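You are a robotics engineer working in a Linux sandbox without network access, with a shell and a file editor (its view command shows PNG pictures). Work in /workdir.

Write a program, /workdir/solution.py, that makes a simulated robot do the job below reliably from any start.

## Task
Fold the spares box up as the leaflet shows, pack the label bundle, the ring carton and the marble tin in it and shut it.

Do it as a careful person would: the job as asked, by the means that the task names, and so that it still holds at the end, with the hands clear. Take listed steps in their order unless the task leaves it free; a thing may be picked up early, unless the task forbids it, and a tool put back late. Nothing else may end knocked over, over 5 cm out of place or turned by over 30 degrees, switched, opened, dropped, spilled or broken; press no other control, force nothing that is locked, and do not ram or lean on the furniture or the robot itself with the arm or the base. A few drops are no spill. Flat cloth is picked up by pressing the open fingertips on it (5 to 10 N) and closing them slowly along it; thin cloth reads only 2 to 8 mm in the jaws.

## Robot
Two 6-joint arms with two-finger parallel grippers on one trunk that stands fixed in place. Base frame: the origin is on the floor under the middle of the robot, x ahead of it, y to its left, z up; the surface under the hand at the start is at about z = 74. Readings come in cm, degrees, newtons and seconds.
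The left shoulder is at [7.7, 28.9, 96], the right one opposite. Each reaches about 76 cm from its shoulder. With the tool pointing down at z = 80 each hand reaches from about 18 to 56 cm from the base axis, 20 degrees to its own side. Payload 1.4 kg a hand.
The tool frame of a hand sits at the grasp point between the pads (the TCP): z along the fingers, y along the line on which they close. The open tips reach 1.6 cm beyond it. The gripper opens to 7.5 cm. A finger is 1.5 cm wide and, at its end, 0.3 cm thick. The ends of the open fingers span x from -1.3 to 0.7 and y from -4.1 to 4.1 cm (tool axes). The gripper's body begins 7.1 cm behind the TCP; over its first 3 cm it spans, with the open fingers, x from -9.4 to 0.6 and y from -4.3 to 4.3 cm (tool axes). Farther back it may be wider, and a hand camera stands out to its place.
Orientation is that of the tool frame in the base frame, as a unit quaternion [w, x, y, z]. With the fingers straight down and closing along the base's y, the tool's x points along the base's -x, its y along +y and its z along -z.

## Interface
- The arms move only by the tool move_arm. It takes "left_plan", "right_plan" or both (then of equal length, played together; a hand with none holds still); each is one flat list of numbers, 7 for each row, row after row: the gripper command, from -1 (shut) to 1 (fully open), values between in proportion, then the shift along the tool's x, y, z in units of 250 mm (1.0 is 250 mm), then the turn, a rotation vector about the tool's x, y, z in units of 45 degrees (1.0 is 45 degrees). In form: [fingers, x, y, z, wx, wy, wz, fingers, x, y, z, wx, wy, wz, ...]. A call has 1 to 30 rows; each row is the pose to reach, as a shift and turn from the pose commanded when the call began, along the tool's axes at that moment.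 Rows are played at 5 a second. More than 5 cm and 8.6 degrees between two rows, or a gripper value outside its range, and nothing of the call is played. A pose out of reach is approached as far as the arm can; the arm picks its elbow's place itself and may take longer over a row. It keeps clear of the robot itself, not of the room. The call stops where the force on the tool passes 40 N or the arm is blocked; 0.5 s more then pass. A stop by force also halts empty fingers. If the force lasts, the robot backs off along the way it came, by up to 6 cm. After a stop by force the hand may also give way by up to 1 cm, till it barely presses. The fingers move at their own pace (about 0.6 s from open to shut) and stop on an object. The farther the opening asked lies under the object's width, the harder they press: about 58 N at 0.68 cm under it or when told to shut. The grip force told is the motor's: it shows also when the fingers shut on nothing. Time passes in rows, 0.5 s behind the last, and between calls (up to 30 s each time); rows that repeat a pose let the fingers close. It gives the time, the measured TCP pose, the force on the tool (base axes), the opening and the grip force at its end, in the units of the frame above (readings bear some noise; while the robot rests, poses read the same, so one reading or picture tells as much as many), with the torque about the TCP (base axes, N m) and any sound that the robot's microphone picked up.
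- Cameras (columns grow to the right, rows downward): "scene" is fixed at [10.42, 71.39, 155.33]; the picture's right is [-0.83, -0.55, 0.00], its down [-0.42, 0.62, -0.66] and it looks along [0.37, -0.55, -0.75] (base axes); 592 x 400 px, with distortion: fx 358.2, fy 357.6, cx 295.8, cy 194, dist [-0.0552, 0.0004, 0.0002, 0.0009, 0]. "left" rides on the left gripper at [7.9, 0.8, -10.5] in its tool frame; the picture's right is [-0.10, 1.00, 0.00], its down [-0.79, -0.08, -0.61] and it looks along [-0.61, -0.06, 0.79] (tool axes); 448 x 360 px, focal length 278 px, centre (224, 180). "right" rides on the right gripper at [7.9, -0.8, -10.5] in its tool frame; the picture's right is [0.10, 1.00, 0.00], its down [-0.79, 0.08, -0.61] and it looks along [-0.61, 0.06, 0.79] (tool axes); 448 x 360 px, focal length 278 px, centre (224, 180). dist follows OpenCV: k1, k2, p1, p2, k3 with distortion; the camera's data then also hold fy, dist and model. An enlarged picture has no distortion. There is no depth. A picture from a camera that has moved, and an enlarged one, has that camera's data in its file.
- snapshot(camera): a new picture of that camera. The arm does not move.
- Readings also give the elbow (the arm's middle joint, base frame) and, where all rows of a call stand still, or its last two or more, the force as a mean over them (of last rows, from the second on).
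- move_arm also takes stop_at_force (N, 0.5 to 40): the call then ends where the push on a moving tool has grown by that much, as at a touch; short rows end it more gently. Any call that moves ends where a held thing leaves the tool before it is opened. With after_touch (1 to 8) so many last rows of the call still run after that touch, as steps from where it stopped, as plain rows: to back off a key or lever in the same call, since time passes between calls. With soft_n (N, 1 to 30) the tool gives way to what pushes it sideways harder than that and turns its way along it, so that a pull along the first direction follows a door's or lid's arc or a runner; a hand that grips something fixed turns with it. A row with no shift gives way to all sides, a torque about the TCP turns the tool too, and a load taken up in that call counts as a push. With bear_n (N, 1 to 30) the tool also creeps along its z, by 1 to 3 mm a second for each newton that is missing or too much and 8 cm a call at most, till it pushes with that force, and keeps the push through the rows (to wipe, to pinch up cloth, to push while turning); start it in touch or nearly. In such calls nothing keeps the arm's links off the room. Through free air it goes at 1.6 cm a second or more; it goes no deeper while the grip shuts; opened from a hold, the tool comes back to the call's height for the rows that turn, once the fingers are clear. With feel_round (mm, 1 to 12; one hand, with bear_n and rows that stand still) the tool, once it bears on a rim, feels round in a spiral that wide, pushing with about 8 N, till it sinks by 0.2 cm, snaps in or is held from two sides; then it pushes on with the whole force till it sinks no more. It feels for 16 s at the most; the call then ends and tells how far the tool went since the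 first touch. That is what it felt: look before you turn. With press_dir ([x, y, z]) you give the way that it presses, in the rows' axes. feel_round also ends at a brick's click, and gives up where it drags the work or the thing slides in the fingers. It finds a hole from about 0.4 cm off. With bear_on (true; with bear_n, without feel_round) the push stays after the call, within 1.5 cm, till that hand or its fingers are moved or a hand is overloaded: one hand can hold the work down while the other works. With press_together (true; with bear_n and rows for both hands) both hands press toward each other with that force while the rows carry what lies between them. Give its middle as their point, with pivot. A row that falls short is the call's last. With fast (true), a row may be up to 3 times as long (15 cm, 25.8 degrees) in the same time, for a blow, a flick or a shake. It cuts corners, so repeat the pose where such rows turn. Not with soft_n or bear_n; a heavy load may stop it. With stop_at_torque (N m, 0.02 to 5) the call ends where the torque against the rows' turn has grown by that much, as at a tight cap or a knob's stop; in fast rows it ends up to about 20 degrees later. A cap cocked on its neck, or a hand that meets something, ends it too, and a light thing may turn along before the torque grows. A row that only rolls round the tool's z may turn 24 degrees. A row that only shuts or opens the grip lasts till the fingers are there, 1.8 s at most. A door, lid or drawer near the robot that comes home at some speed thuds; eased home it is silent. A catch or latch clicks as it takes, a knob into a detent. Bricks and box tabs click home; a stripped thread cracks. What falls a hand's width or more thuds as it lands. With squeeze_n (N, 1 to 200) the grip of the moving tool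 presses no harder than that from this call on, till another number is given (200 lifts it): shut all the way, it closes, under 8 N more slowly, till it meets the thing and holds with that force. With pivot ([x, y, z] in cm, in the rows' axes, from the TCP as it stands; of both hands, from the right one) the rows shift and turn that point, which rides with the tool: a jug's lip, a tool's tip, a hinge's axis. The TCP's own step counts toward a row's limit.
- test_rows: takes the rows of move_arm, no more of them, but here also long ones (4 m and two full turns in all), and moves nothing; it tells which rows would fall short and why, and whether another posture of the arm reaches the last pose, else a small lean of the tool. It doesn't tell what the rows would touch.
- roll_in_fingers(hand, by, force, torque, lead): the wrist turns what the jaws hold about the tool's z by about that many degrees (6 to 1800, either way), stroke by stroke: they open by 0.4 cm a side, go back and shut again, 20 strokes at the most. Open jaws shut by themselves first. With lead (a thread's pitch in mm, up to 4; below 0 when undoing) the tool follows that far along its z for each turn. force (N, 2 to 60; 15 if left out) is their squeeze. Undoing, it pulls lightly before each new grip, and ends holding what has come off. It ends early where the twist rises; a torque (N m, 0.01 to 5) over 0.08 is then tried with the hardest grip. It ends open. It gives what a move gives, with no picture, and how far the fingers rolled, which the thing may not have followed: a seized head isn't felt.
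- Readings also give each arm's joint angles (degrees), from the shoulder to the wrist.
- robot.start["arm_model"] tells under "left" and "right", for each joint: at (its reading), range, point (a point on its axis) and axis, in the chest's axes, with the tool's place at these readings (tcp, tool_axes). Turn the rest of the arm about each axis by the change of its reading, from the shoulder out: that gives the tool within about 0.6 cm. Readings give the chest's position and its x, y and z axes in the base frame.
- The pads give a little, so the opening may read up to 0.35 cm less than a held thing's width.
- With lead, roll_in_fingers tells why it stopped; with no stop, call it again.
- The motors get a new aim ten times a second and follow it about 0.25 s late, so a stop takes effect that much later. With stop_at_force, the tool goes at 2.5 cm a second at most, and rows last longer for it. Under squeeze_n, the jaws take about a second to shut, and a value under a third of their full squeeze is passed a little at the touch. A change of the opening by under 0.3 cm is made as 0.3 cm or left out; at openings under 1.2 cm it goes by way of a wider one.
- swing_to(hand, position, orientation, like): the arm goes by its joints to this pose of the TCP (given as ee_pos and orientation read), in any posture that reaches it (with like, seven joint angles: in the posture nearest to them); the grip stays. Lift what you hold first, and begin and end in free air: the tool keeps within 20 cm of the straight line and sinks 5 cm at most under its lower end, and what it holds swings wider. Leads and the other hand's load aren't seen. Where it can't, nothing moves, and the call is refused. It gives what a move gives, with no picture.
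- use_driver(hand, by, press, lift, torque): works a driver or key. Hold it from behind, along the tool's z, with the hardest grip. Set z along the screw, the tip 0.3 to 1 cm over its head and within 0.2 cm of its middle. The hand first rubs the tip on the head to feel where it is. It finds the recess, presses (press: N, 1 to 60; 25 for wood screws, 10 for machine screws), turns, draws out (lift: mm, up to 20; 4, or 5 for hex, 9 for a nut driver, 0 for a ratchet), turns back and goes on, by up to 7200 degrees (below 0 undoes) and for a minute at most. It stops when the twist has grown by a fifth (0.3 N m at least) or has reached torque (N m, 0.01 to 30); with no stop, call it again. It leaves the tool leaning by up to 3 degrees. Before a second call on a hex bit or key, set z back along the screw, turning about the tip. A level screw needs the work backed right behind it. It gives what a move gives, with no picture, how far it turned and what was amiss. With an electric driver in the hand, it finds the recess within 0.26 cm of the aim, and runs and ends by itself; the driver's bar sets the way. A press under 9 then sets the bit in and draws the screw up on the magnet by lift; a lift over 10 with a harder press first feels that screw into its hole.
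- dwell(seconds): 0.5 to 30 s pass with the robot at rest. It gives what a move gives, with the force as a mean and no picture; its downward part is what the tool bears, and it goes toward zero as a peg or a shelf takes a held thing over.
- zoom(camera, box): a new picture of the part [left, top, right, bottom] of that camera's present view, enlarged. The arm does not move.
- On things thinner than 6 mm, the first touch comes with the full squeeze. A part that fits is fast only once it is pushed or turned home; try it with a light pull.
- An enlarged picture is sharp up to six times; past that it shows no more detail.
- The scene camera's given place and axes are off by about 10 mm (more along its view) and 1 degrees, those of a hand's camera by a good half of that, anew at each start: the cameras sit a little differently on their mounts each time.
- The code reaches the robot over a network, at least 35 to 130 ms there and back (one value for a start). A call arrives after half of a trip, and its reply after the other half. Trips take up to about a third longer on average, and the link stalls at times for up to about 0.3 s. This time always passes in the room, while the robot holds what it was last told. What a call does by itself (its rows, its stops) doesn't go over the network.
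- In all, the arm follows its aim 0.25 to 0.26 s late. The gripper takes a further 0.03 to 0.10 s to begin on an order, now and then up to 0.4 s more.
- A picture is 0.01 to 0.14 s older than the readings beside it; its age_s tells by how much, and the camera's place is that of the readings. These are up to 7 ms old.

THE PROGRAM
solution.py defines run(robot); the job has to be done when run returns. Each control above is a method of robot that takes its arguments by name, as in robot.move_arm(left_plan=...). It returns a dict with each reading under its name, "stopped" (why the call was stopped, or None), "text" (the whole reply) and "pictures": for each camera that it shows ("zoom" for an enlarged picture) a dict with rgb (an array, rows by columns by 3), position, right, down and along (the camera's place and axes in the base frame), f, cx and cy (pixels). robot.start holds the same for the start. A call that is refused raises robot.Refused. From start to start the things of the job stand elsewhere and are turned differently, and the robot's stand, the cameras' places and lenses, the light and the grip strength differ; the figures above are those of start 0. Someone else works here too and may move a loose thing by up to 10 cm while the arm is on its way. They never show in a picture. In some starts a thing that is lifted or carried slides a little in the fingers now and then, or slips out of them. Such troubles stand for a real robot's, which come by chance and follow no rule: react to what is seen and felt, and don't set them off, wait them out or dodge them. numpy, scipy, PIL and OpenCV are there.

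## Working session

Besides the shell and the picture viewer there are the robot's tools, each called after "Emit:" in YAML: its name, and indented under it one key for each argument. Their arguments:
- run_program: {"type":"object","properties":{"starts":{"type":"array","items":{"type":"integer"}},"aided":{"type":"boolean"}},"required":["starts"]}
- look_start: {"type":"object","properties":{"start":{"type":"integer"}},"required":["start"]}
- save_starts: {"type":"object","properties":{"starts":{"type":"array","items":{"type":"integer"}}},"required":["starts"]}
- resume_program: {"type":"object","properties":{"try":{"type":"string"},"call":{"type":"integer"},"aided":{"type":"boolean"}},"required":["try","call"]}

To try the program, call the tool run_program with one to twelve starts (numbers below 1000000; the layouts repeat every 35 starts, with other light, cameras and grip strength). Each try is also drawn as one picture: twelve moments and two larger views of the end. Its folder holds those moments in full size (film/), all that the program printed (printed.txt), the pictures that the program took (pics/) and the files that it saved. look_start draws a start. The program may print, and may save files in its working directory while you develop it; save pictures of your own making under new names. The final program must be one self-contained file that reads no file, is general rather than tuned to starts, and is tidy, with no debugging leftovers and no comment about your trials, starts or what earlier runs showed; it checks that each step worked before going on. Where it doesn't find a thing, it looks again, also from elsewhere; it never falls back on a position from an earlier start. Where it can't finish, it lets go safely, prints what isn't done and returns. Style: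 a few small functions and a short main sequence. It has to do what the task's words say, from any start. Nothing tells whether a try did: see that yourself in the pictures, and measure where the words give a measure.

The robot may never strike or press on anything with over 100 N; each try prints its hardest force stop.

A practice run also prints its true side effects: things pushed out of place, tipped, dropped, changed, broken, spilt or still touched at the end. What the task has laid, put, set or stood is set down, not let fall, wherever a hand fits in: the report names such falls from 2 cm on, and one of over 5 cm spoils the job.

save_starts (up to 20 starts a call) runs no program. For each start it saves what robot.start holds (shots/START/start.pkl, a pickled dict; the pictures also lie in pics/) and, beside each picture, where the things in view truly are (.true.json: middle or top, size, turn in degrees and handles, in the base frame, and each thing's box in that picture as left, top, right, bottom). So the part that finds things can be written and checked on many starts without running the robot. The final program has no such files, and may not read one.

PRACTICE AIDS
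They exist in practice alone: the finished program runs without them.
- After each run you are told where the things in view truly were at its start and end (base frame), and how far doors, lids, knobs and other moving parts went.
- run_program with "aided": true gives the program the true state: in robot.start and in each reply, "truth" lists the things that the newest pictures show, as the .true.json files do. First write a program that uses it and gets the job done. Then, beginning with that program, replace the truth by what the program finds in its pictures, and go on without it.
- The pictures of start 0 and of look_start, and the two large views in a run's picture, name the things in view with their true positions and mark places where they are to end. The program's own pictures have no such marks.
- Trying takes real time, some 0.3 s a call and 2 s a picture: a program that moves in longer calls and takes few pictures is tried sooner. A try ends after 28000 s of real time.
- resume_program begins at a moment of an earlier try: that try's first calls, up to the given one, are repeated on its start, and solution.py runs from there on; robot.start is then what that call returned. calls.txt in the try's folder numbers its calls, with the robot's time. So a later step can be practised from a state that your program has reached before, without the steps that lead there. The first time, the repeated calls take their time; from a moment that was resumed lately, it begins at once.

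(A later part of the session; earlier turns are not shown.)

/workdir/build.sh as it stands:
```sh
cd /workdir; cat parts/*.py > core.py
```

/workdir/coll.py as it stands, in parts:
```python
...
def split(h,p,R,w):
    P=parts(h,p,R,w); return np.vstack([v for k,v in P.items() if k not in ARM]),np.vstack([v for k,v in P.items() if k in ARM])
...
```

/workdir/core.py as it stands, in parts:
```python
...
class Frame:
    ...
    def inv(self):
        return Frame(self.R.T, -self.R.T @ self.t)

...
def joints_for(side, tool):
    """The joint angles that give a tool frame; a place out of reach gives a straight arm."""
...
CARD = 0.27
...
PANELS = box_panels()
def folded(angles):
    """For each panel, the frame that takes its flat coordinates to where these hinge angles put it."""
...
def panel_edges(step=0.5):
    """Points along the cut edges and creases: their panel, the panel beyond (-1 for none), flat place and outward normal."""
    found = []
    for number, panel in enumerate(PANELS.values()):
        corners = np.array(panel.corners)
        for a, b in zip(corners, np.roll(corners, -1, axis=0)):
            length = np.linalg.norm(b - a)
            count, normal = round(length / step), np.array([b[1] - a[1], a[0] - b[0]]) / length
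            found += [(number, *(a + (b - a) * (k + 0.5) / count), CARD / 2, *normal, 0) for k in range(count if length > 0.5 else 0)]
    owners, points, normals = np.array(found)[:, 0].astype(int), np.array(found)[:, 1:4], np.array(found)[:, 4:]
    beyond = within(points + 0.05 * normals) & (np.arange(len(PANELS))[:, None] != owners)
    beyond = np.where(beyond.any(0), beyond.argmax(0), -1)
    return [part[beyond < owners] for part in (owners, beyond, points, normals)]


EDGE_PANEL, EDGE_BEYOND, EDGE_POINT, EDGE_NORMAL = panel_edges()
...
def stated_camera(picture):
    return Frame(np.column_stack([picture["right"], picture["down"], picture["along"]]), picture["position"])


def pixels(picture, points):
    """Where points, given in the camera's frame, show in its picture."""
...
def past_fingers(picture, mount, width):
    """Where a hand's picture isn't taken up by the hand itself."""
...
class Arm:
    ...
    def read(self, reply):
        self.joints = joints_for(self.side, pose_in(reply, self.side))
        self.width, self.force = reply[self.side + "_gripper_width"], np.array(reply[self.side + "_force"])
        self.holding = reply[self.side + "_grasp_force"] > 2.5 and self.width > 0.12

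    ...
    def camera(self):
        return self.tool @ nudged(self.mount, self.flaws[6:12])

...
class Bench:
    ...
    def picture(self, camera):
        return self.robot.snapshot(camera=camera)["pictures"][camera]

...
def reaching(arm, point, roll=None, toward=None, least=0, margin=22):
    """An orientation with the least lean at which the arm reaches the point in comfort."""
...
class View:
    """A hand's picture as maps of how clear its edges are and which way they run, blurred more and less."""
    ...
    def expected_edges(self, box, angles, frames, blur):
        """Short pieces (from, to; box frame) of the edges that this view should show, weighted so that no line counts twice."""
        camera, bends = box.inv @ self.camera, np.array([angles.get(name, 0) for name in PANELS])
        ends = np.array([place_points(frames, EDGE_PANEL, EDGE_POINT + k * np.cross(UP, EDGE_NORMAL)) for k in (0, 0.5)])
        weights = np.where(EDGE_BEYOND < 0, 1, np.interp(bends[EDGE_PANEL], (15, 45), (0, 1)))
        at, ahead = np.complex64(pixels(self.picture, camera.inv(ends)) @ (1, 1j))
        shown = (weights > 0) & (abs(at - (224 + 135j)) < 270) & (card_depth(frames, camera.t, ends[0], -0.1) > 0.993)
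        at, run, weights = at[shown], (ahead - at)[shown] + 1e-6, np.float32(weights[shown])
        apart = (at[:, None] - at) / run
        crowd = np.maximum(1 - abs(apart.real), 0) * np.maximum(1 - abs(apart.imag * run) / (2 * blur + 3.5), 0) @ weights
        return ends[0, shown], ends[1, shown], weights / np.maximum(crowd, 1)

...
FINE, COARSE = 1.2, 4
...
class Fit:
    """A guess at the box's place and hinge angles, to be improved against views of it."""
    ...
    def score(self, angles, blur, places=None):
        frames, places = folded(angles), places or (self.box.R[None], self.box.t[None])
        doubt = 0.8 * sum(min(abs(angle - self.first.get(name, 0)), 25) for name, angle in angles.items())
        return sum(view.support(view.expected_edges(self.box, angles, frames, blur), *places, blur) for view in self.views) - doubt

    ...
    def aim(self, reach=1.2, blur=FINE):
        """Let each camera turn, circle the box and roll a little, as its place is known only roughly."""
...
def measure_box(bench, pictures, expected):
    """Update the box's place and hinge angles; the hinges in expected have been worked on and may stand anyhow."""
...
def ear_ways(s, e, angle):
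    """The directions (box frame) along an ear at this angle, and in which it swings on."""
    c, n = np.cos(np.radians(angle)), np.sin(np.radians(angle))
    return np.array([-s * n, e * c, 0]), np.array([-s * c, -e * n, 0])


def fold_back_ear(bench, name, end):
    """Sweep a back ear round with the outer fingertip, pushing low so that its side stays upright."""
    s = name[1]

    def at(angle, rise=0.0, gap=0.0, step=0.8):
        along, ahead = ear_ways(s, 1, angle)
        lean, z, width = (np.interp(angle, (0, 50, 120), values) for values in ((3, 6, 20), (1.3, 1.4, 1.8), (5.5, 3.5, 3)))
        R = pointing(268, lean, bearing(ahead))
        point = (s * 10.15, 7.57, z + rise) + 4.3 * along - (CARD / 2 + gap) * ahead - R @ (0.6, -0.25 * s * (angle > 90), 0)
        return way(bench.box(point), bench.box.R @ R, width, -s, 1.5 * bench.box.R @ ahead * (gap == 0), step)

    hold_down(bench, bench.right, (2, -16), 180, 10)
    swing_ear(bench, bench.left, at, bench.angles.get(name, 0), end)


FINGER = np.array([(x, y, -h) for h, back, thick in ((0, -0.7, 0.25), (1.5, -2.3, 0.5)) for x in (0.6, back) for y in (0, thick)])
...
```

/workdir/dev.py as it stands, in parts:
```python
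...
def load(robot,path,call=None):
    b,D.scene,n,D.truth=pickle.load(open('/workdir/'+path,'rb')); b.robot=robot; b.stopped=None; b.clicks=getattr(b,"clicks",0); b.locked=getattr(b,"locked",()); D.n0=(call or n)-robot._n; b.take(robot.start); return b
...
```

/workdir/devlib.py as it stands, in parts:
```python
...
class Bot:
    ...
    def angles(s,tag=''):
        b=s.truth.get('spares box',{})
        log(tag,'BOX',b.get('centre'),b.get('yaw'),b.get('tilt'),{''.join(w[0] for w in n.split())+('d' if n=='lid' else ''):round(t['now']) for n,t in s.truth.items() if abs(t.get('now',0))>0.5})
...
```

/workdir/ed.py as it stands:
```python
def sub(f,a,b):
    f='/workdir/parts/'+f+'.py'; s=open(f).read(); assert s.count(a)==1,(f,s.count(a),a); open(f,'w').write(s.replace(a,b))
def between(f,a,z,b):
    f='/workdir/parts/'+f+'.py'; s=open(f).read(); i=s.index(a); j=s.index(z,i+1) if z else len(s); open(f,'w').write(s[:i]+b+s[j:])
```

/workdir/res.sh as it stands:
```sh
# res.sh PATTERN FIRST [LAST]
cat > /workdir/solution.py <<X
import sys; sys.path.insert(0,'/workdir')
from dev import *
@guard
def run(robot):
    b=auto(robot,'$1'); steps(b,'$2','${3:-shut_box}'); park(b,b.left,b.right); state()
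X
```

Emit:
run_program:
  starts: [48]
  aided: true

```text
start 48: the program ran to its end; ended at 467 s after 209 calls; force stops 0; side effects: none; picture: runs/137_start48/film.png
truly, at the start (base frame, cm): spares box middle [38.7, 3.5, 74.1], turned 2.0 degrees; label bundle middle [53.8, -29.9, 74.9], turned -55.0 degrees; spares box inside top [38.7, 3.7, 74.3], turned 2.0 degrees; ring carton middle [40.6, -26.4, 75.0], turned 0.0 degrees; marble tin middle [29.0, -20.8, 75.0], turned -78.0 degrees; spares box left side middle [25.9, 3.0, 74.1], turned to 0.0 degrees (shut 90.0, open 0.0); spares box left front ear middle [26.3, -7.5, 74.1], turned to -0.0 degrees (shut 90.0, open 0.0); spindle gear middle [38.9, -38.5, 77.5], turned -90.0 degrees; spares box inner wall middle [39.4, -13.0, 74.1], turned to -0.0 degrees (shut 90.0, open 0.0); spares box left back ear middle [25.6, 13.5, 74.1], turned to 0.0 degrees (shut 90.0, open 0.0); spares box front wall middle [39.1, -7.1, 74.1], turned to -0.0 degrees (shut 90.0, open 0.0); spares box wall top middle [39.3, -10.1, 74.1], turned to -0.0 degrees (shut 90.0, open 0.0); spindle gear middle [47.4, -38.5, 77.5], turned -90.0 degrees; spares box back wall middle [38.3, 14.1, 74.1], turned to -0.0 degrees (shut 90.0, open 0.0); big gear middle [29.4, -46.5, 77.0], turned -90.0 degrees; idler gear middle [40.4, -47.5, 75.4], turned -90.0 degrees
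truly, at the end (base frame, cm): spares box middle [36.9, 13.9, 74.2], turned -1.0 degrees; label bundle middle [53.8, -29.9, 74.9], turned -55.0 degrees; spares box inside top [36.9, 14.1, 74.3], turned -1.0 degrees; ring carton middle [40.6, -26.4, 75.0], turned 0.0 degrees; marble tin middle [29.0, -20.8, 75.0], turned -78.0 degrees; spares box left lid wing middle [25.4, 35.0, 74.2], turned to 0.1 degrees (shut 90.0, open 0.0); spindle gear middle [38.9, -38.5, 77.5], turned -90.0 degrees; spares box lid middle [37.1, 34.5, 74.1], turned to 0.0 degrees (shut 90.0, open 0.0); spares box lid flap middle [37.2, 44.1, 74.2], turned to 0.1 degrees (shut 90.0, open 0.0); big gear middle [29.4, -46.5, 77.0], turned -90.0 degrees; spares box left back ear middle [29.4, 21.4, 77.2], turned to 91.9 degrees (shut 90.0, open 0.0); spares box back wall middle [37.0, 24.5, 74.2], turned to -0.0 degrees (shut 90.0, open 0.0); idler gear middle [40.4, -47.5, 75.4], turned -90.0 degrees; filling nozzle middle [40.9, 53.0, 76.5], turned -90.0 degrees; spindle gear middle [47.4, -38.5, 77.5], turned -90.0 degrees; spares box right lid wing middle [48.9, 34.7, 74.2], turned to 0.4 degrees (shut 90.0, open 0.0)
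truly, parts that move: spares box left side turns from 90 (shut) to 0 (open) degrees: 0 at the start, 0 to 143.2 on the way, 81.9 at the end; spares box left front ear turns from 90 (shut) to 0 (open) degrees: -0 at the start, -19.2 to 144.2 on the way, 79 at the end; spares box inner wall turns from 90 (shut) to 0 (open) degrees: -0 at the start, -0 to 0.2 on the way, 0.1 at the end; spares box left back ear turns from 90 (shut) to 0 (open) degrees: 0 at the start, -19.2 to 166.4 on the way, 91.9 at the end; spares box front wall turns from 90 (shut) to 0 (open) degrees: -0 at the start, -0.1 to 0.3 on the way, 0 at the end; spares box wall top turns from 90 (shut) to 0 (open) degrees: -0 at the start, -0.1 to 0.2 on the way, -0.1 at the end; spares box back wall turns from 90 (shut) to 0 (open) degrees: -0 at the start, -0.1 to -0 on the way, -0 at the end; spares box lid turns from 90 (shut) to 0 (open) degrees: 0 at the start, 0 to 0.1 on the way, 0 at the end
```

```bash
cd /workdir; cp core.py solution.py; grep -n "survey\|CK\|STUCK\|NOTE" runs/137_start48/log.txt | cut -c1-200; awk '/CK fold_sides/{f=1} f' runs/137_start48/log.txt | tail -32 | cut -c1-200
```

```text
5:86 survey m979 38.0,14.7,0.6
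6:CK set_up 86
26:108 survey m730 39.6,15.8,-6.1 s-=82(+2)
31:115 survey m708 38.0,14.6,-0.3
49:136 survey m652 38.0,14.6,-0.3 s+=82(+1)
50:CK fold_sides 136
58:147 survey m784 38.0,14.8,-0.3 e-+=92(-1)
66:158 survey m817 38.0,14.6,-0.3 e++=92(-0)
74:168 survey m788 38.2,14.6,-0.3
82:178 survey m790 38.2,14.6,-0.3
90:188 survey m788 38.4,14.6,-0.3 e--=12(+0)
98:198 survey m802 38.6,14.6,-0.3 e--=79(+3)
106:208 survey m752 38.2,14.6,-0.3 e+-=82(+1)
107:CK fold_ears 208
171 swing_ear r -9.3,-8.6,3.7 e0.2,1.2,0.2 F-2,-5,0 w7.2 
172 swing_ear r -9.3,-4.8,3.2 e-0.3,-0.8,-0.3 F-2,-5,1 w2.5 [36.7,13.8 -1] ls=90
wait 
174 swing_ear r -9.7,-11.2,8.0 e-0.1,0.2,-0.1 F-1,-0,-1 w5.5 ls=82
175 let_go l -2.2,15.2,9.4 e-0.0,0.1,-0.0 F0,1,-2 w5.0 r -8.2,-16.8,9.3 e-0.1,-0.1,-0.1 F3,2,0 w5.5 
178 survey m790 38.2,14.6,-0.3
179 come_in l -2.3,15.1,0.2 e-0.3,0.1,-0.1 F-0,1,14 w5.0 
180 come_in r -9.8,-11.8,4.3 e0.9,0.4,0.8 F-2,-4,5 w4.9 lfe=34 ls=92
181 swing_ear r -9.4,-8.5,3.7 e0.2,1.2,0.2 F-2,-4,1 w7.2 lfe=12 ls=82
182 swing_ear r -9.1,-4.5,3.2 e-0.1,-0.5,-0.3 F-2,-3,1 w2.5 [36.8,13.9 -1] ls=91
wait 
184 swing_ear r -9.6,-11.4,8.0 e-0.0,0.0,-0.1 F-0,0,-2 w5.5 ls=82
185 let_go l -2.4,15.2,9.4 e-0.1,0.1,-0.0 F0,-1,-2 w5.0 r -8.2,-16.6,9.3 e-0.1,0.2,-0.2 F1,2,0 w5.5 
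188 survey m788 38.4,14.6,-0.3 e--=12(+0)
189 come_in l -2.1,15.1,0.2 e-0.1,0.1,-0.1 F-0,2,13 w5.0 
190 come_in r -10.3,-12.0,3.5 e0.4,0.2,0.0 F-3,-5,1 w4.9 lfe=39 ls=92
191 swing_ear r -9.2,-8.9,3.7 e0.3,0.8,0.2 F-2,-5,1 w7.2 lfe=81
192 swing_ear r -9.1,-5.6,3.3 e-0.1,-1.6,-0.2 F-2,-6,1 w2.5 [36.9,13.9 -1] lfe=144
wait 
194 swing_ear r -9.7,-11.3,8.0 e-0.1,0.1,-0.0 F-0,0,-2 w5.5 lfe=79 ls=82
195 let_go l -2.0,15.2,9.4 e0.0,0.0,0.0 F1,-0,-2 w5.0 r -8.4,-16.8,9.2 e-0.1,-0.1,-0.2 F2,3,0 w5.5 
198 survey m802 38.6,14.6,-0.3 e--=79(+3)
199 come_in l -2.3,15.1,0.2 e-0.3,0.1,-0.1 F-1,1,14 w5.0 
200 come_in r 10.0,-12.3,3.5 e-0.7,-0.1,-0.3 F5,1,-0 w4.9 rfe=33 rs=92
201 swing_ear r 8.8,-9.3,4.0 e-0.7,0.3,0.1 F-4,-4,1 w7.2 rfe=76 rs=87
202 swing_ear r 9.6,-4.8,3.4 e0.4,-0.9,-0.2 F-5,-7,1 w2.3 rfe=149 rs=84
wait 
204 swing_ear r 9.5,-11.3,8.2 e-0.1,0.1,-0.2 F-1,0,-1 w5.5 rfe=82 rs=83
205 let_go l -2.4,15.2,9.4 e-0.1,0.1,0.0 F-0,-0,-2 w5.0 r 5.6,-16.4,9.3 e-0.1,0.2,-0.1 F3,3,0 w5.5 
208 survey m752 38.2,14.6,-0.3 e+-=82(+1)
CK fold_ears 208
 {'ls': 82, 'lfe': 79, 'lbe': 92, 'rbe': 92, 'rs': 83, 'rfe': 82}
```

```bash
cd /workdir; sed -n 1,8p runs/137_start48/log.txt | cut -c1-200; sed -n 50,80p runs/137_start48/log.txt | cut -c1-200; for f in runs/13[1-5]_start*/log.txt runs/12[0-9]_start*/log.txt; do n=$(awk '/CK fold_sides/{f=1} /CK fold_ears/{f=0} f' $f | grep -c survey); [ $n -gt 0 ] && echo $f $n $(awk '/CK fold_sides/{f=1} /CK fold_ears/{f=0} f' $f | grep survey | cut -d' ' -f5- | tr '\n' '|'); done
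```

```text
  find label 52.0,-30.6,124.0 true 53.8,-29.9,74.9,-55.0,0.0
  find ring  38.4,-26.9,1.7 true 40.6,-26.4,75.0,0.0,0.0
  find marbl 26.8,-21.3,-15.0 true 29.0,-20.8,75.0,-78.0,0.0
off 1.3,0.9,0.0 1.5604041796310137
86 survey m979 38.0,14.7,0.6
CK set_up 86
87 come_in r 6.7,-6.8,-0.7 e-1.3,-0.5,-1.0 F3,-3,19 w0.0 
88 come_in l -12.3,-1.7,3.6 e-0.3,0.6,-0.3 F1,-0,0 w5.0 
CK fold_sides 136
137 come_in r 1.5,-16.5,-0.3 e-0.5,-0.5,-0.5 F-2,-3,13 w5.0 
139 come_in l -5.4,11.1,1.5 e-0.0,-0.1,0.0 F-3,1,1 w3.7 [36.4,13.8 -2] lbe=48 ls=87
140 swing_ear l -4.3,8.0,1.5 e-0.1,-0.2,0.0 F-3,1,1 w3.1 lbe=96 ls=82
141 swing_ear l -7.9,4.0,1.0 e-0.6,0.1,-0.2 F1,0,-2 w3.1 lbe=166 ls=74
wait 
143 swing_ear l -4.3,10.0,8.2 e0.2,-0.0,0.1 F1,-1,-2 w3.4 lbe=92
144 let_go l -4.6,13.9,9.4 e-0.3,0.1,-0.0 F2,0,-1 w3.4 r 1.4,-16.9,9.4 e-0.1,0.1,-0.0 F4,3,-1 w5.0 
147 survey m784 38.0,14.8,-0.3 e-+=92(-1)
148 come_in r 1.6,-16.4,-0.2 e-0.4,-0.4,-0.5 F1,-2,12 w5.0 
150 come_in l 5.1,11.1,1.4 e-0.3,-0.3,-0.1 F4,1,-2 w3.7 rbe=51 rs=83
151 swing_ear l 4.1,8.1,1.4 e-0.1,-0.3,-0.1 F3,1,-1 w3.4 rbe=92 rs=82
152 swing_ear l 8.0,4.0,1.5 e0.7,-0.1,0.3 F-1,0,-2 w3.1 rbe=166 rs=71
wait 
154 swing_ear l 4.9,10.1,8.0 e0.3,0.0,0.0 F0,-1,-1 w3.4 rbe=92
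155 let_go l 4.7,14.0,9.3 e-0.2,0.2,-0.1 F3,1,-2 w3.4 r 1.5,-16.8,9.3 e-0.1,0.2,-0.1 F4,4,0 w5.0 
158 survey m817 38.0,14.6,-0.3 e++=92(-0)
159 come_in l -2.3,15.2,0.2 e-0.3,0.2,-0.1 F-0,-0,14 w5.0 
160 come_in r -10.2,-11.6,3.6 e0.5,0.6,0.1 F-3,-3,0 w4.9 
161 swing_ear r -9.3,-8.5,3.7 e0.2,1.2,0.2 F-1,-4,0 w7.2 
162 swing_ear r -9.2,-4.7,3.2 e-0.2,-0.7,-0.3 F-2,-6,0 w2.5 [36.5,13.8 -2] lfe=-4 ls=90
wait 
164 swing_ear r -9.7,-11.4,8.0 e-0.1,0.0,-0.1 F1,1,-1 w5.5 ls=82
165 let_go l -2.3,15.3,9.3 e-0.0,0.1,-0.1 F-0,-1,-2 w5.0 r -7.8,-16.9,9.2 e0.0,-0.1,-0.2 F2,2,0 w5.5 
168 survey m788 38.2,14.6,-0.3
169 come_in l -2.2,15.2,0.2 e-0.2,0.2,-0.1 F1,1,15 w5.0 
170 come_in r -10.1,-11.6,3.7 e0.6,0.6,0.2 F-3,-3,1 w4.9 
171 swing_ear r -9.3,-8.6,3.7 e0.2,1.2,0.2 F-2,-5,0 w7.2 
172 swing_ear r -9.3,-4.8,3.2 e-0.3,-0.8,-0.3 F-2,-5,1 w2.5 [36.7,13.8 -1] ls=90
wait 
174 swing_ear r -9.7,-11.2,8.0 e-0.1,0.2,-0.1 F-1,-0,-1 w5.5 ls=82
runs/135_start23/log.txt 4 e-+=90(-2)|e++=92(-1)|e--=82(+2)|e+-=88(+2)|
runs/135_start24/log.txt 4 e-+=92(-2)|e++=90(-0)|e--=80(+2)|e+-=87(-1)|
runs/135_start27/log.txt 5 e-+=96(-4)|e++=86(-0)||e--=78(+2)|e+-=85(-2)|
runs/135_start28/log.txt 4 e-+=96(-2)|e++=88(+2)|ERR 0.7,0.1,2.3 e--=80(+1)|e+-=91(-1)|
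runs/121_start0/log.txt 4 e-+=90(-2)|e++=94(-0)|e--=81(-1)|e+-=87(-2)|
runs/121_start2/log.txt 6 e-+=87(-0)|e++=93(+1)||e--=78(-1)|e--=88(+0)|e+-=85(+4)|
runs/121_start4/log.txt 4 e-+=90(-2)|e++=92(-2)|e--=81(-1)|e+-=87(-2)|
runs/121_start5/log.txt 4 s-=0(+83) e-+=0(-3)|s-=0(+83) e-+=0(-3)|s-=0(+84) e-+=0(-3)|s-=0(+82) e-+=0(-3)|
runs/121_start6/log.txt 5 e-+=94(-3)|e++=90(-2)|e--=11(+4)|e--=79(+3)|e++=90(-8) e+-=84(+1)|
runs/121_start9/log.txt 8 s-=0(+84) e-+=0(-4)|s-=0(+92) e-+=0(-4)|s-=0(+91) e-+=0(-4)|s-=0(+93) e-+=0(+90)|s-=0(+92) e-+=0(+90) e++=92(-2)|e--=-0(-5) s-=0(+91) e-+=0(+90)|e--=-0(+91) s-=0(+92) e-+=0(+90)|e--=-0(+91) s-=0(+92) e-+=0(+90) e+-=89(-2)|
runs/126_start1/log.txt 5 |e-+=93(-4)|e++=91(-2)|e--=82(+2)|e+-=86(+1)|
runs/126_start11/log.txt 4 e-+=96(-1)|e++=91(-2)|e--=81(-1)|e+-=88(+1)|
runs/126_start12/log.txt 4 e-+=96(-2)|e++=89(-1)|e--=81(-0)|e+-=84(-0)|
runs/126_start14/log.txt 9 e-+=93(-1)|e++=89(+0)|e--=78(-2)|e--=88(+6)|e+-=29(+0)|e+-=31(+2)|e+-=27(+1)|e+-=30(+2)|e+-=33(-1)|
runs/126_start15/log.txt 4 e-+=92(-2)|e++=91(-3)|e--=81(+2)|e+-=86(+0)|
runs/126_start3/log.txt 5 e-+=94(-1)|e++=91(-1)||e--=79(+3)|e+-=85(+1)|
runs/126_start5/log.txt 4 e-+=89(-2)|e++=92(-1)|e--=81(+2)|e+-=87(-0)|
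runs/126_start7/log.txt 4 e-+=96(-1)|e++=89(-1)|e--=82(+2)|e+-=84(+1)|
runs/126_start8/log.txt 4 e-+=92(-3)|e++=90(-1)|e--=79(+1)|e+-=86(+1)|
runs/128_start0/log.txt 10 e-+=87(-5)|e-+=96(-5)|e++=94(-0)|e--=80(-4)|e--=75(+1)|e--=61(+0)|e--=72(-2)|e--=87(+3)||e+-=84(+1)|
runs/128_start13/log.txt 8 e-+=93(-3)|e++=91(-2)|||e--=11(+9)|e--=80(+1)|e+-=66(+2)|e+-=92(+2)|
runs/128_start14/log.txt 5 e-+=93(-2)|e++=90(-1)|e--=81(+3)|e+-=68(+0)|e+-=95(-1)|
runs/128_start16/log.txt 4 e-+=92(-2)|e++=92(-2)|e--=82(-0)|e+-=88(-2)|
runs/128_start17/log.txt 5 e-+=88(-0)|e++=94(-1)|e--=83(-1)|e+-=72(-2)|e+-=87(-3)|
runs/128_start18/log.txt 7 e-+=91(-1)|e++=92(-1)|e--=65(+1)|e--=82(+2)||e+-=75(-1)|e+-=96(-1)|
runs/128_start2/log.txt 10 e-+=89(+0)|e++=92(+2)|e--=64(-0)|e--=82(-2)||e+-=72(+1)|e+-=69(+1)|e+-=73(+0)|e+-=74(+0)|e+-=76(+0)|
runs/128_start4/log.txt 6 e-+=92(-1)|e++=92(-2)|e--=80(-0)|e+-=71(+1)|e+-=32(-0)|e+-=93(+2)|
runs/128_start6/log.txt 8 e-+=93(+2)|e++=89(-2)|e--=69(+1)|e--=73(-1)|e--=90(+0)|e+-=75(-2)|e+-=74(-2)|e+-=97(-4)|
runs/128_start7/log.txt 5 e-+=95(-4)|e++=90(+0)|e--=17(+0)|e--=81(+1)|e+-=66(+16)|
runs/128_start8/log.txt 4 e-+=92(-2)|e++=90(-2)|e--=80(-0)|e+-=86(-1)|
runs/128_start9/log.txt 4 e-+=92(-2)|e++=91(-3)|e--=83(-1)|e+-=90(-1)|
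```

```bash
cd /workdir; cat > t70.py <<'X'
import re,glob,numpy as np
for f in sorted(glob.glob('runs/13[1-9]_start*/log.txt')+glob.glob('runs/12[0-9]_start*/log.txt')):
    L=open(f).read().split('\n')
    try: i0=[i for i,l in enumerate(L) if l.startswith('CK fold_sides')][0]
    except: continue
    ang={}; out=[]; z=None
    for i in range(i0,len(L)):
        l=L[i]
        if l.startswith('CK fold_ears'): break
        for k,v in re.findall(r'(lfe|rfe)=(-?\d+)',l): ang[k]=int(v)
        m=re.match(r'\d+ come_in r (\S+) e(\S+)',l)
        if m and z is None: z=m.group(1).split(',')[2]
        if m and i+1<len(L) and 'swing_ear r' in L[i+1]:
            p=[float(v) for v in m.group(1).split(',')]; k='lfe' if p[0]<0 else 'rfe'; a45=ang.get(k)
            m2=re.match(r'\d+ swing_ear r (\S+) e(\S+) F\S+ w(\S+)',L[i+1]); q=[float(v) for v in m2.group(1).split(',')]
            a90=re.findall(k+r'=(-?\d+)',L[i+1]); a90=int(a90[0]) if a90 else a45
            off=-7.57-4.2/np.tan(np.radians(max(a90 or 1,20)))-q[1]
            out.append(f"{k[0]}:{a45},{a90}" + (f"[{off:.1f} z{q[2]}]" if (a90 or 0)>60 else ''))
    if out: print(f[5:-8],'z',z,*out)
X
python3 t70.py
```

```text
121_start0 z -0.3 l:51,86[1.1 z3.9] r:44,89[1.1 z4.2]
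121_start2 z -0.4 l:-10,-21 l:47,82[0.7 z3.7] l:78,87[0.9 z3.8] r:32,84[0.6 z4.3]
121_start4 z -0.1 l:49,85[1.1 z3.7] r:39,86[0.9 z4.1]
121_start6 z -0.1 l:32,11 l:40,81[0.8 z3.8] r:39,85[0.9 z4.1]
121_start9 z -0.1 l:None,None l:None,None r:44,93[1.3 z4.2]
126_start1 z -0.2 l:42,83[0.8 z3.8] r:40,86[0.8 z4.2]
126_start11 z -0.1 l:44,82[1.0 z3.9] r:43,89[1.1 z4.3]
126_start12 z 0.0 l:38,78[0.5 z3.8] r:43,84[0.9 z3.9]
126_start14 z -0.5 l:41,80[0.6 z3.6] l:78,89[0.9 z3.7] r:36,83[0.7 z4.1] r:57,90[0.9 z4.2] r:49,86[0.6 z4.2] r:57,91[0.8 z4.1] r:57,90[0.8 z4.3]
126_start15 z -0.1 l:42,81[0.7 z3.7] r:39,84[0.7 z4.1]
126_start3 z -0.1 l:-12,-23 l:47,83[1.0 z3.8] r:35,83[0.7 z4.1]
126_start5 z -0.3 l:47,86[1.1 z3.7] r:38,89[0.9 z4.2]
126_start7 z -0.1 l:39,83[0.9 z3.7] r:38,86[0.9 z4.1]
126_start8 z -0.1 l:42,85[1.0 z3.8] r:37,86[0.7 z4.2]
128_start0 z -0.2 l:49,84[0.8 z3.8] l:80,96[1.4 z3.7] l:75,75[-0.1 z3.7] l:65,92[1.1 z3.7] l:73,83[0.4 z3.7] r:43,88[1.0 z4.2]
128_start13 z -0.1 l:None,None l:-5,-5 l:33,11 l:37,78[0.5 z3.8] r:35,82[0.8 z4.1] r:66,92[1.1 z4.2]
128_start14 z -0.2 l:39,80[0.7 z3.7] r:36,84[0.8 z4.2] r:68,92[0.9 z4.4]
128_start16 z -0.1 l:42,82[0.7 z3.7] r:46,88[1.0 z4.4]
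128_start17 z -0.1 l:47,86[1.4 z3.8] r:40,88[1.0 z4.2] r:72,95[1.1 z4.2]
128_start18 z -0.2 l:39,87[1.1 z3.7] l:66,90[0.7 z3.8] r:37,87[0.7 z4.3] r:75,93[1.2 z4.2]
128_start2 z -0.6 l:41,87[1.0 z3.7] l:69,82[0.3 z3.7] r:40,87[1.0 z4.1] r:72,91[1.0 z4.2] r:69,93[1.1 z4.1] r:73,92[1.0 z4.2] r:74,92[1.0 z4.2]
128_start4 z -0.0 l:41,83[0.8 z3.7] r:40,88[1.1 z4.1] r:71,93[1.1 z4.2] r:59,93[1.2 z4.3]
128_start6 z -0.1 l:36,83[0.9 z3.7] l:69,92[1.2 z3.8] l:73,84[0.5 z3.8] r:42,91[1.3 z4.1] r:75,91[0.9 z4.2] r:74,91[0.9 z4.3]
128_start7 z -0.2 l:41,17 l:39,77[0.6 z3.8] r:39,82[0.7 z4.2]
128_start8 z -0.1 l:39,82[0.7 z3.7] r:38,86[0.7 z4.3]
128_start9 z 0.0 l:45,86[0.8 z3.8] r:40,89[1.1 z4.4]
135_start23 z -0.2 l:42,85[1.0 z3.7] r:34,86[0.7 z4.3]
135_start24 z -0.2 l:40,83[0.8 z3.8] r:41,87[1.0 z4.3]
135_start27 z -0.1 l:None,None l:35,78[0.4 z3.8] r:40,85[0.9 z4.1]
135_start28 z 0.0 l:36,77[0.5 z3.8] r:36,90[1.1 z4.3]
137_start48 z -0.3 l:None,None l:-4,-4 l:34,12 l:39,81[0.7 z3.7] r:33,76[0.7 z4.0]
```

```bash
cd /workdir; cat runs/136_start48/pics/232_right.json | head -c 600; echo; cat > rp.py <<'X'
"""pictures of a plain run, with cameras corrected by the flaws of a dev run"""
import json,pickle,cv2,numpy as np,sys
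from core import *
def load_pic(run,name,b):
    side=name.split('_')[1]; arm=getattr(b,side)
    j=json.load(open(f'runs/{run}/pics/{name}.json')); j=j.get('camera',j)
    p={k:(np.array(v) if isinstance(v,list) else v) for k,v in j.items()}
    p['rgb']=cv2.imread(f'runs/{run}/pics/{name}.png')[...,::-1].copy()
    tool=stated_camera(p)@arm.mount.inv; arm.joints=joints_for(side,tool)
    return dict(p,camera=arm.camera,clear=past_fingers(p,arm.tool.inv@arm.camera,0))
def draw(fit,name):
    out=[]
    for v in fit.views:
        im=cv2.resize(v.picture['rgb'][...,::-1],None,fx=2,fy=2)
        a,c,w=v.expected_edges(fit.box,fit.angles,folded(fit.angles),FINE)
        for u in pixels(v.picture,v.camera.inv(fit.box(a))): cv2.circle(im,(int(2*u[0]+.5),int(2*u[1]+.5)),1,(0,255,0),-1)
        out.append(im[:540])
    cv2.imwrite(name,np.hstack(out))
X
cat > t71.py <<'X'
from rp import *
b=pickle.load(open('runs/137_start48/ck_fold_sides.pkl','rb'))[0]
print(b.angles)
E=('ear',-1,-1)
b.angles.update({('ear',-1,1):91,('ear',1,1):92})
for l,r in (('198_left','199_right'),('209_left','210_right'),('220_left','221_right'),('231_left','232_right')):
    ps=[load_pic('136_start48',n,b) for n in (l,r)]
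    f=measure_box(b,ps,{E:84} if l!='198_left' else {})
    print(l,round(f.merit),b.box.t.round(1),round(b.box.yaw,1),{k:round(v) for k,v in b.angles.items()})
    print([ (a,round(f.score({**f.angles,E:a},FINE)[0]+0.8*min(abs(a-f.first.get(E,0)),25))) for a in (-20,-15,-10,-5,0,5,10,15,30,60,70,75,80,85,90,95)])
draw(f,'my/a.png')
X
python3 t71.py
```

```text
{"position": [33.11, -9.58, 100.82], "right": [-0.9676, 0.0938, -0.2342], "down": [-0.1331, 0.5987, 0.7898], "along": [0.2144, 0.7954, -0.5668], "f": 278.4, "cx": 224.0, "cy": 180.0, "age_s": 0.051}
{('ear', -1, 1): np.int64(-5), ('ear', -1, -1): np.int64(-7), ('side', -1): np.int64(83), ('ear', 1, 1): np.int64(-7), ('ear', 1, -1): np.int64(-8), ('side', 1): np.int64(83)}
198_left 580 [37.8 14.4 74. ] -0.3 {('ear', -1, 1): 94, ('ear', -1, -1): -6, ('side', -1): 82, ('ear', 1, 1): 90, ('ear', 1, -1): -5, ('side', 1): 77}
[(-20, 522), (-15, 537), (-10, 558), (-5, 558), (0, 527), (5, 557), (10, 541), (15, 524), (30, 531), (60, 528), (70, 527), (75, 531), (80, 528), (85, 537), (90, 536), (95, 526)]
209_left 775 [38.2 14.4 74. ] 1.7 {('ear', -1, 1): 91, ('ear', -1, -1): -9, ('side', -1): 86, ('ear', 1, 1): 91, ('ear', 1, -1): -4, ('side', 1): 76}
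[(-20, 698), (-15, 702), (-10, 765), (-5, 711), (0, 698), (5, 693), (10, 705), (15, 695), (30, 687), (60, 686), (70, 676), (75, 676), (80, 680), (85, 681), (90, 711), (95, 719)]
220_left 793 [38.2 14.4 74. ] 1.7 {('ear', -1, 1): 90, ('ear', -1, -1): -8, ('side', -1): 87, ('ear', 1, 1): 90, ('ear', 1, -1): -5, ('side', 1): 76}
[(-20, 714), (-15, 716), (-10, 776), (-5, 729), (0, 710), (5, 707), (10, 710), (15, 702), (30, 705), (60, 706), (70, 695), (75, 693), (80, 697), (85, 696), (90, 723), (95, 734)]
231_left 797 [38.4 14.4 74. ] 1.7 {('ear', -1, 1): 91, ('ear', -1, -1): 3, ('side', -1): 86, ('ear', 1, 1): 90, ('ear', 1, -1): -5, ('side', 1): 76}
[(-20, 732), (-15, 720), (-10, 716), (-5, 723), (0, 762), (5, 771), (10, 717), (15, 720), (30, 728), (60, 719), (70, 710), (75, 707), (80, 715), (85, 712), (90, 744), (95, 747)]
```

```bash
cd /workdir; ls runs/*/pics.pkl | wc -l; du -sh tmp; ls tmp | head -40; cat > t72.py <<'X'
import pickle,glob,numpy as np
from core import *
out=[]
for f in sorted(glob.glob('runs/12[1-9]_start*/pics.pkl')+glob.glob('runs/13[0-9]_start*/pics.pkl')):
    P=[p for p in pickle.load(open(f,'rb')) if 'fit' in p and 'true' in p]
    for a,b in zip(P[::2],P[1::2]):
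        if a['cam']=='left' and b['cam']=='right':
            out.append(dict(run=f[5:-9],n=b['n'],pics=[a['pic'],b['pic']],prior=(a['box'],a['angles']),true=a['true'],fit=a['fit'],expected=a['expected'],locked=a.get('locked',())))
print(len(out))
for o in out:
    for p in o['pics']: p['clear']=np.uint8(p['clear'])
pickle.dump(out,open('tmp/surveys2.pkl','wb'))
from collections import Counter
print(Counter(tuple(o['expected'])[-1:] for o in out))
X
python3 t72.py; ls -la tmp/surveys2.pkl
```

```text
162
105M	tmp
DT.npy
a.txt
b.txt
cal.pkl
ck_bent.pkl
ck_cal.pkl
ck_creased.pkl
ck_ears.pkl
ck_front.pkl
ck_hook.pkl
ck_lifted.pkl
ck_loose.pkl
ck_panels.pkl
ck_raised.pkl
ck_shifted.pkl
ck_sides.pkl
ck_wings.pkl
f00.png
f01.png
f02.png
f03.png
f04.png
f05.png
f06.png
f07.png
f08.png
f09.png
f10.png
f11.png
f12.png
f13.png
f14.png
f15.png
f16.png
f17.png
f18.png
f19.png
g13_00.png
g13_01.png
g13_02.png
793
Counter({(): 229, ('inner',): 87, (('side', -1),): 77, (('wing', -1),): 60, (('ear', -1, -1),): 53, (('wing', 1),): 50, (('ear', 1, -1),): 47, (('ear', -1, 1),): 39, ('flap',): 35, (('side', 1),): 33, ('top',): 33, (('ear', 1, 1),): 31, ('lid',): 19})
-rw-r--r-- 1 agent agent 1024888328 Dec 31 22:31 tmp/surveys2.pkl
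```

```bash
cd /workdir; cat > t73.py <<'X'
import pickle,numpy as np
S=pickle.load(open('tmp/surveys2.pkl','rb'))
E=[o for o in S if len(o['expected'])==1 and list(o['expected'])[0][0]=='ear' and o['true'][1].get(('side',-1),0)>60 and o['fit'][1].get(('side',-1),0)>60 and list(o['expected'])[0]!=('ear',-1,1)]
print(len(E)); pickle.dump(E,open('tmp/ears.pkl','wb'))
pickle.dump(S[::4],open('tmp/surv4.pkl','wb'))
X
python3 t73.py; cat > t74.py <<'X'
import pickle,sys,numpy as np,core
from core import *
from multiprocessing import Pool
S=pickle.load(open('tmp/ears.pkl','rb'))
def one(o):
    ps=[dict(p,clear=np.float32(p['clear'])) for p in o['pics']]
    f=Fit(ps,o['fit'][0],dict(o['fit'][1])); f.aim(2,COARSE); f.aim(); f.aim()
    out=[]
    for E in (('ear',-1,-1),('ear',1,-1)):
        t=o['true'][1].get(E,0)
        def sc(a): f.first={**f.angles,E:a}; return f.score(f.first,FINE)[0]
        lo=max(sc(a) for a in range(-30,31,2)); hi=max(sc(a) for a in range(66,105,2))
        if t<25 or t>66: out.append((E[1],t>45,hi-lo,o['run'],o['n']))
    return out
if __name__=='__main__':
    R=sum(Pool(2).map(one,S),[])
    for s in (-1,1):
        for k in (False,True):
            v=sorted((r[2],r[3],r[4]) for r in R if r[0]==s and r[1]==k); m=np.array([x[0] for x in v])
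            print(s,k,len(m),np.percentile(m,[0,5,25,50,75,95,100]).round(), v[0][1:] if k else v[-1][1:])
X
time OMP_NUM_THREADS=1 python3 t74.py
```

```text
127
-1 False 41 [-143. -126. -105.  -92.  -55.  -35.  -11.] ('126_start11', 194)
-1 True 83 [ 10.  47.  66.  86. 103. 114. 123.] ('121_start6', 213)
1 False 81 [-125. -109.  -99.  -93.  -84.  -67.  -47.] ('128_start13', 160)
1 True 39 [27. 30. 45. 65. 75. 94. 97.] ('135_start27', 224)
real	0m35.861s
user	1m9.913s
sys	0m0.253s
```

```bash
cd /workdir; cat > t75.py <<'X'
import sys,numpy as np,core,t74
from core import *
from multiprocessing import Pool
v=sys.argv[1]
names=list(PANELS)
if 'A' in v:
    keep=~np.array([names[o][0]=='ear' and abs(abs(p[0])-10.4)<0.01 for o,p in zip(EDGE_PANEL,EDGE_POINT)])
    core.EDGE_PANEL,core.EDGE_BEYOND,core.EDGE_POINT,core.EDGE_NORMAL=[a[keep] for a in (EDGE_PANEL,EDGE_BEYOND,EDGE_POINT,EDGE_NORMAL)]
if 'B' in v:
    xs=np.array([s*x for s in (-1,1) for x in np.arange(4.1,7.4,0.5)]); n=len(xs)
    core.EDGE_PANEL=np.r_[core.EDGE_PANEL,np.zeros(n,int)]; core.EDGE_BEYOND=np.r_[core.EDGE_BEYOND,-np.ones(n,int)]
    core.EDGE_POINT=np.r_[core.EDGE_POINT,np.c_[xs,np.full(n,-7.2),np.full(n,CARD)]]; core.EDGE_NORMAL=np.r_[core.EDGE_NORMAL,np.tile([0,1,0],(n,1))]
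if 'C' in v:
    import inspect,textwrap
    src=textwrap.dedent(inspect.getsource(View.expected_edges)).replace('(15, 45), (0, 1)','(15, 45), (0.6, 1)')
    exec(src,core.__dict__); View.expected_edges=core.expected_edges
R=sum(Pool(2).map(t74.one,t74.S),[])
print(v)
for s in (-1,1):
    for k in (False,True):
        v=sorted((r[2],r[3],r[4]) for r in R if r[0]==s and r[1]==k); m=np.array([x[0] for x in v])
        print(s,k,len(m),np.percentile(m,[0,5,25,50,75,95,100]).round(), v[0][1:] if k else v[-1][1:])
X
for v in A B C BC; do OMP_NUM_THREADS=1 python3 t75.py $v; done
```

```text
A
-1 False 41 [-134.  -99.  -89.  -76.  -59.  -38.  -17.] ('126_start12', 146)
-1 True 83 [  6.  39.  66.  76.  84.  98. 102.] ('135_start28', 158)
1 False 81 [-103.  -89.  -78.  -72.  -66.  -35.  -21.] ('128_start13', 190)
1 True 39 [27. 37. 42. 53. 60. 72. 76.] ('135_start27', 224)
B
-1 False 41 [-155. -138. -120. -107.  -74.  -57.  -41.] ('126_start11', 194)
-1 True 83 [ 14.  48.  64.  87. 102. 119. 127.] ('121_start6', 213)
1 False 81 [-123. -112. -103.  -96.  -87.  -64.  -56.] ('128_start13', 190)
1 True 39 [24. 32. 48. 65. 73. 94. 98.] ('135_start28', 168)
C
-1 False 41 [-138. -132. -106.  -96.  -58.  -37.  -18.] ('126_start11', 194)
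-1 True 83 [  7.  41.  61.  79.  93. 108. 118.] ('121_start6', 213)
1 False 81 [-130. -107.  -99.  -93.  -84.  -68.  -53.] ('128_start13', 190)
1 True 39 [12. 18. 39. 48. 56. 78. 86.] ('126_start7', 190)
BC
-1 False 41 [-148. -146. -116. -106.  -75.  -52.  -42.] ('126_start11', 194)
-1 True 83 [ 12.  42.  60.  80.  98. 108. 128.] ('121_start6', 213)
1 False 81 [-134. -113. -105. -100.  -91.  -63.  -48.] ('128_start13', 190)
1 True 39 [15. 18. 38. 49. 57. 77. 88.] ('128_start13', 220)
```

```bash
cd /workdir; cat > /tmp/e.py <<'X'
from ed import *
sub('5_fold','''    s = name[1]
    R = reaching(bench.right, bench.box(s * 9, -4, 4), bench.box.yaw + 270, bench.box.yaw + (65 if s > 0 else 90), 10, 15)
    offsets = FINGER * (1, s, 1) @ R.T @ bench.box.R

    def at(angle, rise=0.0, gap=0.0, step=0.8):
        along, ahead = ear_ways(s, -1, angle)
        reach = np.interp(angle, (0, 90, 140), (5.0, 4.2, 4.2))
        point = (s * 10.15, -7.57, 3.5 + 0.7 * rise) + reach * along - (np.max(offsets @ ahead) + CARD / 2 + gap) * ahead
''','''    s = name[1]

    def at(angle, rise=0.0, gap=0.0, step=0.8):
        along, ahead = ear_ways(s, -1, angle)
        lean, z, reach = (np.interp(angle, (0, 60, 110), values) for values in ((26, 26, 10), (2.6, 2.7, 3.5), (4.6, 4.2, 4.2)))
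        R = reaching(bench.right, bench.box(s * 9, -4, 4), bench.box.yaw + 270, bench.box.yaw + (65 if s > 0 else 90), round(lean), 15)
        stand_off = np.max(FINGER * (1, s, 1) @ R.T @ bench.box.R @ ahead) + CARD / 2 + gap
        point = (s * 10.15, -7.57, z + 0.85 * rise) + reach * along - stand_off * ahead
''')
sub('2_vis','''    """Points along the cut edges and creases: their panel, the panel beyond (-1 for none), flat place and outward normal."""
    found = []
''','''    """Points along the slots, cut edges and creases: their panel, the panel beyond (-1 for none), flat place and outward normal."""
    found = [(0, s * x, -7.2, CARD, 0, 1, 0) for s in (-1, 1) for x in np.arange(4.1, 7.4, step)]
''')
X
PYTHONPATH=. python3 /tmp/e.py; sh build.sh; python3 t71.py; sh res.sh '137_start48/ck_fold_sides.pkl' fold_ears fold_ears
```

```text
{('ear', -1, 1): np.int64(-5), ('ear', -1, -1): np.int64(-7), ('side', -1): np.int64(83), ('ear', 1, 1): np.int64(-7), ('ear', 1, -1): np.int64(-8), ('side', 1): np.int64(83)}
198_left 621 [37.8 14.4 74. ] -0.3 {('ear', -1, 1): 94, ('ear', -1, -1): -6, ('side', -1): 82, ('ear', 1, 1): 90, ('ear', 1, -1): -5, ('side', 1): 77}
[(-20, 563), (-15, 578), (-10, 599), (-5, 599), (0, 568), (5, 598), (10, 581), (15, 564), (30, 572), (60, 573), (70, 567), (75, 568), (80, 564), (85, 572), (90, 570), (95, 564)]
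209_left 846 [38.2 14.4 74. ] 1.7 {('ear', -1, 1): 91, ('ear', -1, -1): -9, ('side', -1): 86, ('ear', 1, 1): 91, ('ear', 1, -1): -6, ('side', 1): 75}
[(-20, 771), (-15, 777), (-10, 836), (-5, 779), (0, 770), (5, 764), (10, 780), (15, 772), (30, 761), (60, 752), (70, 737), (75, 734), (80, 739), (85, 738), (90, 763), (95, 769)]
220_left 854 [38.2 14.4 74. ] 1.7 {('ear', -1, 1): 91, ('ear', -1, -1): -9, ('side', -1): 86, ('ear', 1, 1): 91, ('ear', 1, -1): -6, ('side', 1): 75}
[(-20, 779), (-15, 786), (-10, 842), (-5, 791), (0, 772), (5, 776), (10, 781), (15, 768), (30, 765), (60, 758), (70, 742), (75, 740), (80, 744), (85, 741), (90, 767), (95, 774)]
231_left 846 [38.4 14.4 74. ] 1.7 {('ear', -1, 1): 91, ('ear', -1, -1): 2, ('side', -1): 86, ('ear', 1, 1): 90, ('ear', 1, -1): -6, ('side', 1): 75}
[(-20, 782), (-15, 772), (-10, 767), (-5, 776), (0, 820), (5, 812), (10, 767), (15, 773), (30, 771), (60, 762), (70, 749), (75, 744), (80, 751), (85, 745), (90, 774), (95, 777)]
```

Emit:
resume_program:
  try: "137_start48"
  call: 136
  aided: true

```text
start 48: the program ran to its end; ended at 474 s after 73 calls; force stops 0; side effects: none; picture: runs/138_start48/film.png
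truly, at the start (base frame, cm): spares box middle [38.7, 3.5, 74.1], turned 2.0 degrees; label bundle middle [53.8, -29.9, 74.9], turned -55.0 degrees; spares box inside top [38.7, 3.7, 74.3], turned 2.0 degrees; ring carton middle [40.6, -26.4, 75.0], turned 0.0 degrees; marble tin middle [29.0, -20.8, 75.0], turned -78.0 degrees; spares box left side middle [25.9, 3.0, 74.1], turned to 0.0 degrees (shut 90.0, open 0.0); spares box left front ear middle [26.3, -7.5, 74.1], turned to -0.0 degrees (shut 90.0, open 0.0); spindle gear middle [38.9, -38.5, 77.5], turned -90.0 degrees; spares box inner wall middle [39.4, -13.0, 74.1], turned to -0.0 degrees (shut 90.0, open 0.0); spares box left back ear middle [25.6, 13.5, 74.1], turned to 0.0 degrees (shut 90.0, open 0.0); spares box front wall middle [39.1, -7.1, 74.1], turned to -0.0 degrees (shut 90.0, open 0.0); spares box wall top middle [39.3, -10.1, 74.1], turned to -0.0 degrees (shut 90.0, open 0.0); spindle gear middle [47.4, -38.5, 77.5], turned -90.0 degrees; spares box back wall middle [38.3, 14.1, 74.1], turned to -0.0 degrees (shut 90.0, open 0.0); big gear middle [29.4, -46.5, 77.0], turned -90.0 degrees; idler gear middle [40.4, -47.5, 75.4], turned -90.0 degrees
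truly, at the end (base frame, cm): spares box middle [36.9, 13.9, 74.2], turned -1.0 degrees; label bundle middle [53.8, -29.9, 74.9], turned -55.0 degrees; spares box inside top [36.9, 14.1, 74.3], turned -1.0 degrees; ring carton middle [40.6, -26.4, 75.0], turned 0.0 degrees; marble tin middle [29.0, -20.8, 75.0], turned -78.0 degrees; spares box left lid wing middle [25.4, 35.0, 74.2], turned to 0.1 degrees (shut 90.0, open 0.0); spindle gear middle [38.9, -38.5, 77.5], turned -90.0 degrees; spares box lid middle [37.2, 34.5, 74.1], turned to 0.0 degrees (shut 90.0, open 0.0); spares box lid flap middle [37.3, 44.1, 74.2], turned to 0.1 degrees (shut 90.0, open 0.0); big gear middle [29.4, -46.5, 77.0], turned -90.0 degrees; spares box left back ear middle [29.4, 21.5, 77.2], turned to 90.9 degrees (shut 90.0, open 0.0); spares box back wall middle [37.1, 24.5, 74.2], turned to -0.0 degrees (shut 90.0, open 0.0); idler gear middle [40.4, -47.5, 75.4], turned -90.0 degrees; filling nozzle middle [40.9, 53.0, 76.5], turned -90.0 degrees; spindle gear middle [47.4, -38.5, 77.5], turned -90.0 degrees; spares box right lid wing middle [48.9, 34.7, 74.2], turned to 0.4 degrees (shut 90.0, open 0.0)
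truly, parts that move: spares box left side turns from 90 (shut) to 0 (open) degrees: 0 at the start, 0 to 143.2 on the way, 81.4 at the end; spares box left front ear turns from 90 (shut) to 0 (open) degrees: -0 at the start, -19.2 to 145.3 on the way, 79.7 at the end; spares box inner wall turns from 90 (shut) to 0 (open) degrees: -0 at the start, -0 to 0.2 on the way, 0.1 at the end; spares box left back ear turns from 90 (shut) to 0 (open) degrees: 0 at the start, -19.2 to 164.5 on the way, 90.9 at the end; spares box front wall turns from 90 (shut) to 0 (open) degrees: -0 at the start, -0.1 to 0.3 on the way, 0.1 at the end; spares box wall top turns from 90 (shut) to 0 (open) degrees: -0 at the start, -0.1 to 0.2 on the way, -0.1 at the end; spares box back wall turns from 90 (shut) to 0 (open) degrees: -0 at the start, -0.1 to -0 on the way, -0 at the end; spares box lid turns from 90 (shut) to 0 (open) degrees: 0 at the start, 0 to 0 on the way, 0 at the end
```

```bash
cd /workdir; awk '/e\+\+=/{f=1} f' runs/138_start48/log.txt | grep -v "let_go\|come_in l\|^wait" | cut -c1-150
```

```text
158 survey m889 38.0,14.6,-0.3 e++=94(-0)
160 come_in r -10.0,-11.0,3.1 e0.7,0.6,0.4 F-2,-2,0 w5.0 
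161 swing_ear r -9.3,-8.2,3.6 e0.3,1.3,0.4 F-1,-3,1 w7.0 lfe=-5
162 swing_ear r -9.2,-4.7,3.2 e-0.2,-0.7,-0.3 F-2,-5,0 w2.6 [36.5,13.8 -2] lfe=-4 ls=90
164 swing_ear r -9.5,-10.6,8.4 e0.1,0.3,-0.0 F-1,0,-2 w5.5 ls=82
168 survey m857 38.2,14.6,-0.3
170 come_in r -9.8,-10.8,3.1 e0.9,0.9,0.5 F-2,-2,2 w5.0 lfe=-5
171 swing_ear r -9.2,-8.3,3.4 e0.3,1.2,0.2 F-2,-3,-0 w7.0 
172 swing_ear r -9.2,-4.7,3.3 e-0.2,-0.7,-0.2 F-2,-5,0 w2.5 [36.7,13.8 -1] lfe=-4 ls=91
174 swing_ear r -9.5,-10.7,8.4 e0.2,0.2,0.1 F-0,0,-1 w5.5 ls=82
178 survey m847 38.2,14.6,-0.3
180 come_in r -8.5,-10.7,3.9 e2.1,0.9,1.3 F-1,-4,4 w5.0 lfe=47 ls=92
181 swing_ear r -9.3,-8.1,3.5 e0.2,1.4,0.3 F-2,-5,0 w7.2 lfe=19 ls=82
182 swing_ear r -9.1,-4.5,3.2 e-0.1,-0.5,-0.3 F-1,-5,0 w2.5 [36.8,13.9 -1] ls=90
184 swing_ear r -9.6,-10.5,8.4 e0.0,0.4,0.0 F-1,-0,-2 w5.5 ls=82
188 survey m817 38.4,14.6,-0.3 e--=19(+1)
190 come_in r -10.0,-11.3,2.8 e0.6,0.3,0.1 F-3,-3,0 w5.0 lfe=50 ls=85
191 swing_ear r -9.2,-8.6,3.4 e0.4,0.9,0.2 F-2,-4,1 w7.0 lfe=86 ls=87
192 swing_ear r -9.1,-5.4,3.3 e-0.1,-1.4,-0.2 F-2,-6,2 w2.6 [36.9,13.9 -1] lfe=145 ls=90
194 swing_ear r -9.5,-10.7,8.4 e0.1,0.2,0.0 F-1,0,-2 w5.4 lfe=80 ls=81
198 survey m846 38.6,14.6,-0.3 e--=80(+0)
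200 come_in r 10.7,-11.9,3.2 e-0.0,0.1,0.1 F4,1,-0 w4.8 rfe=32 rs=92
201 swing_ear r 9.6,-8.8,3.8 e0.1,0.8,0.2 F-3,-5,1 w6.9 rfe=84 rs=85
202 swing_ear r 9.7,-5.3,3.6 e0.6,-1.3,-0.0 F-5,-6,1 w2.3 rfe=146 rs=84
204 swing_ear r 9.6,-11.0,8.9 e-0.0,0.2,0.0 F0,-0,-3 w5.6 rfe=80 rs=83
208 survey m763 38.4,14.6,-0.3 e+-=80(+4)
CK fold_ears 208
 {'ls': 81, 'lfe': 80, 'lbe': 91, 'rbe': 93, 'rs': 83, 'rfe': 80}
```

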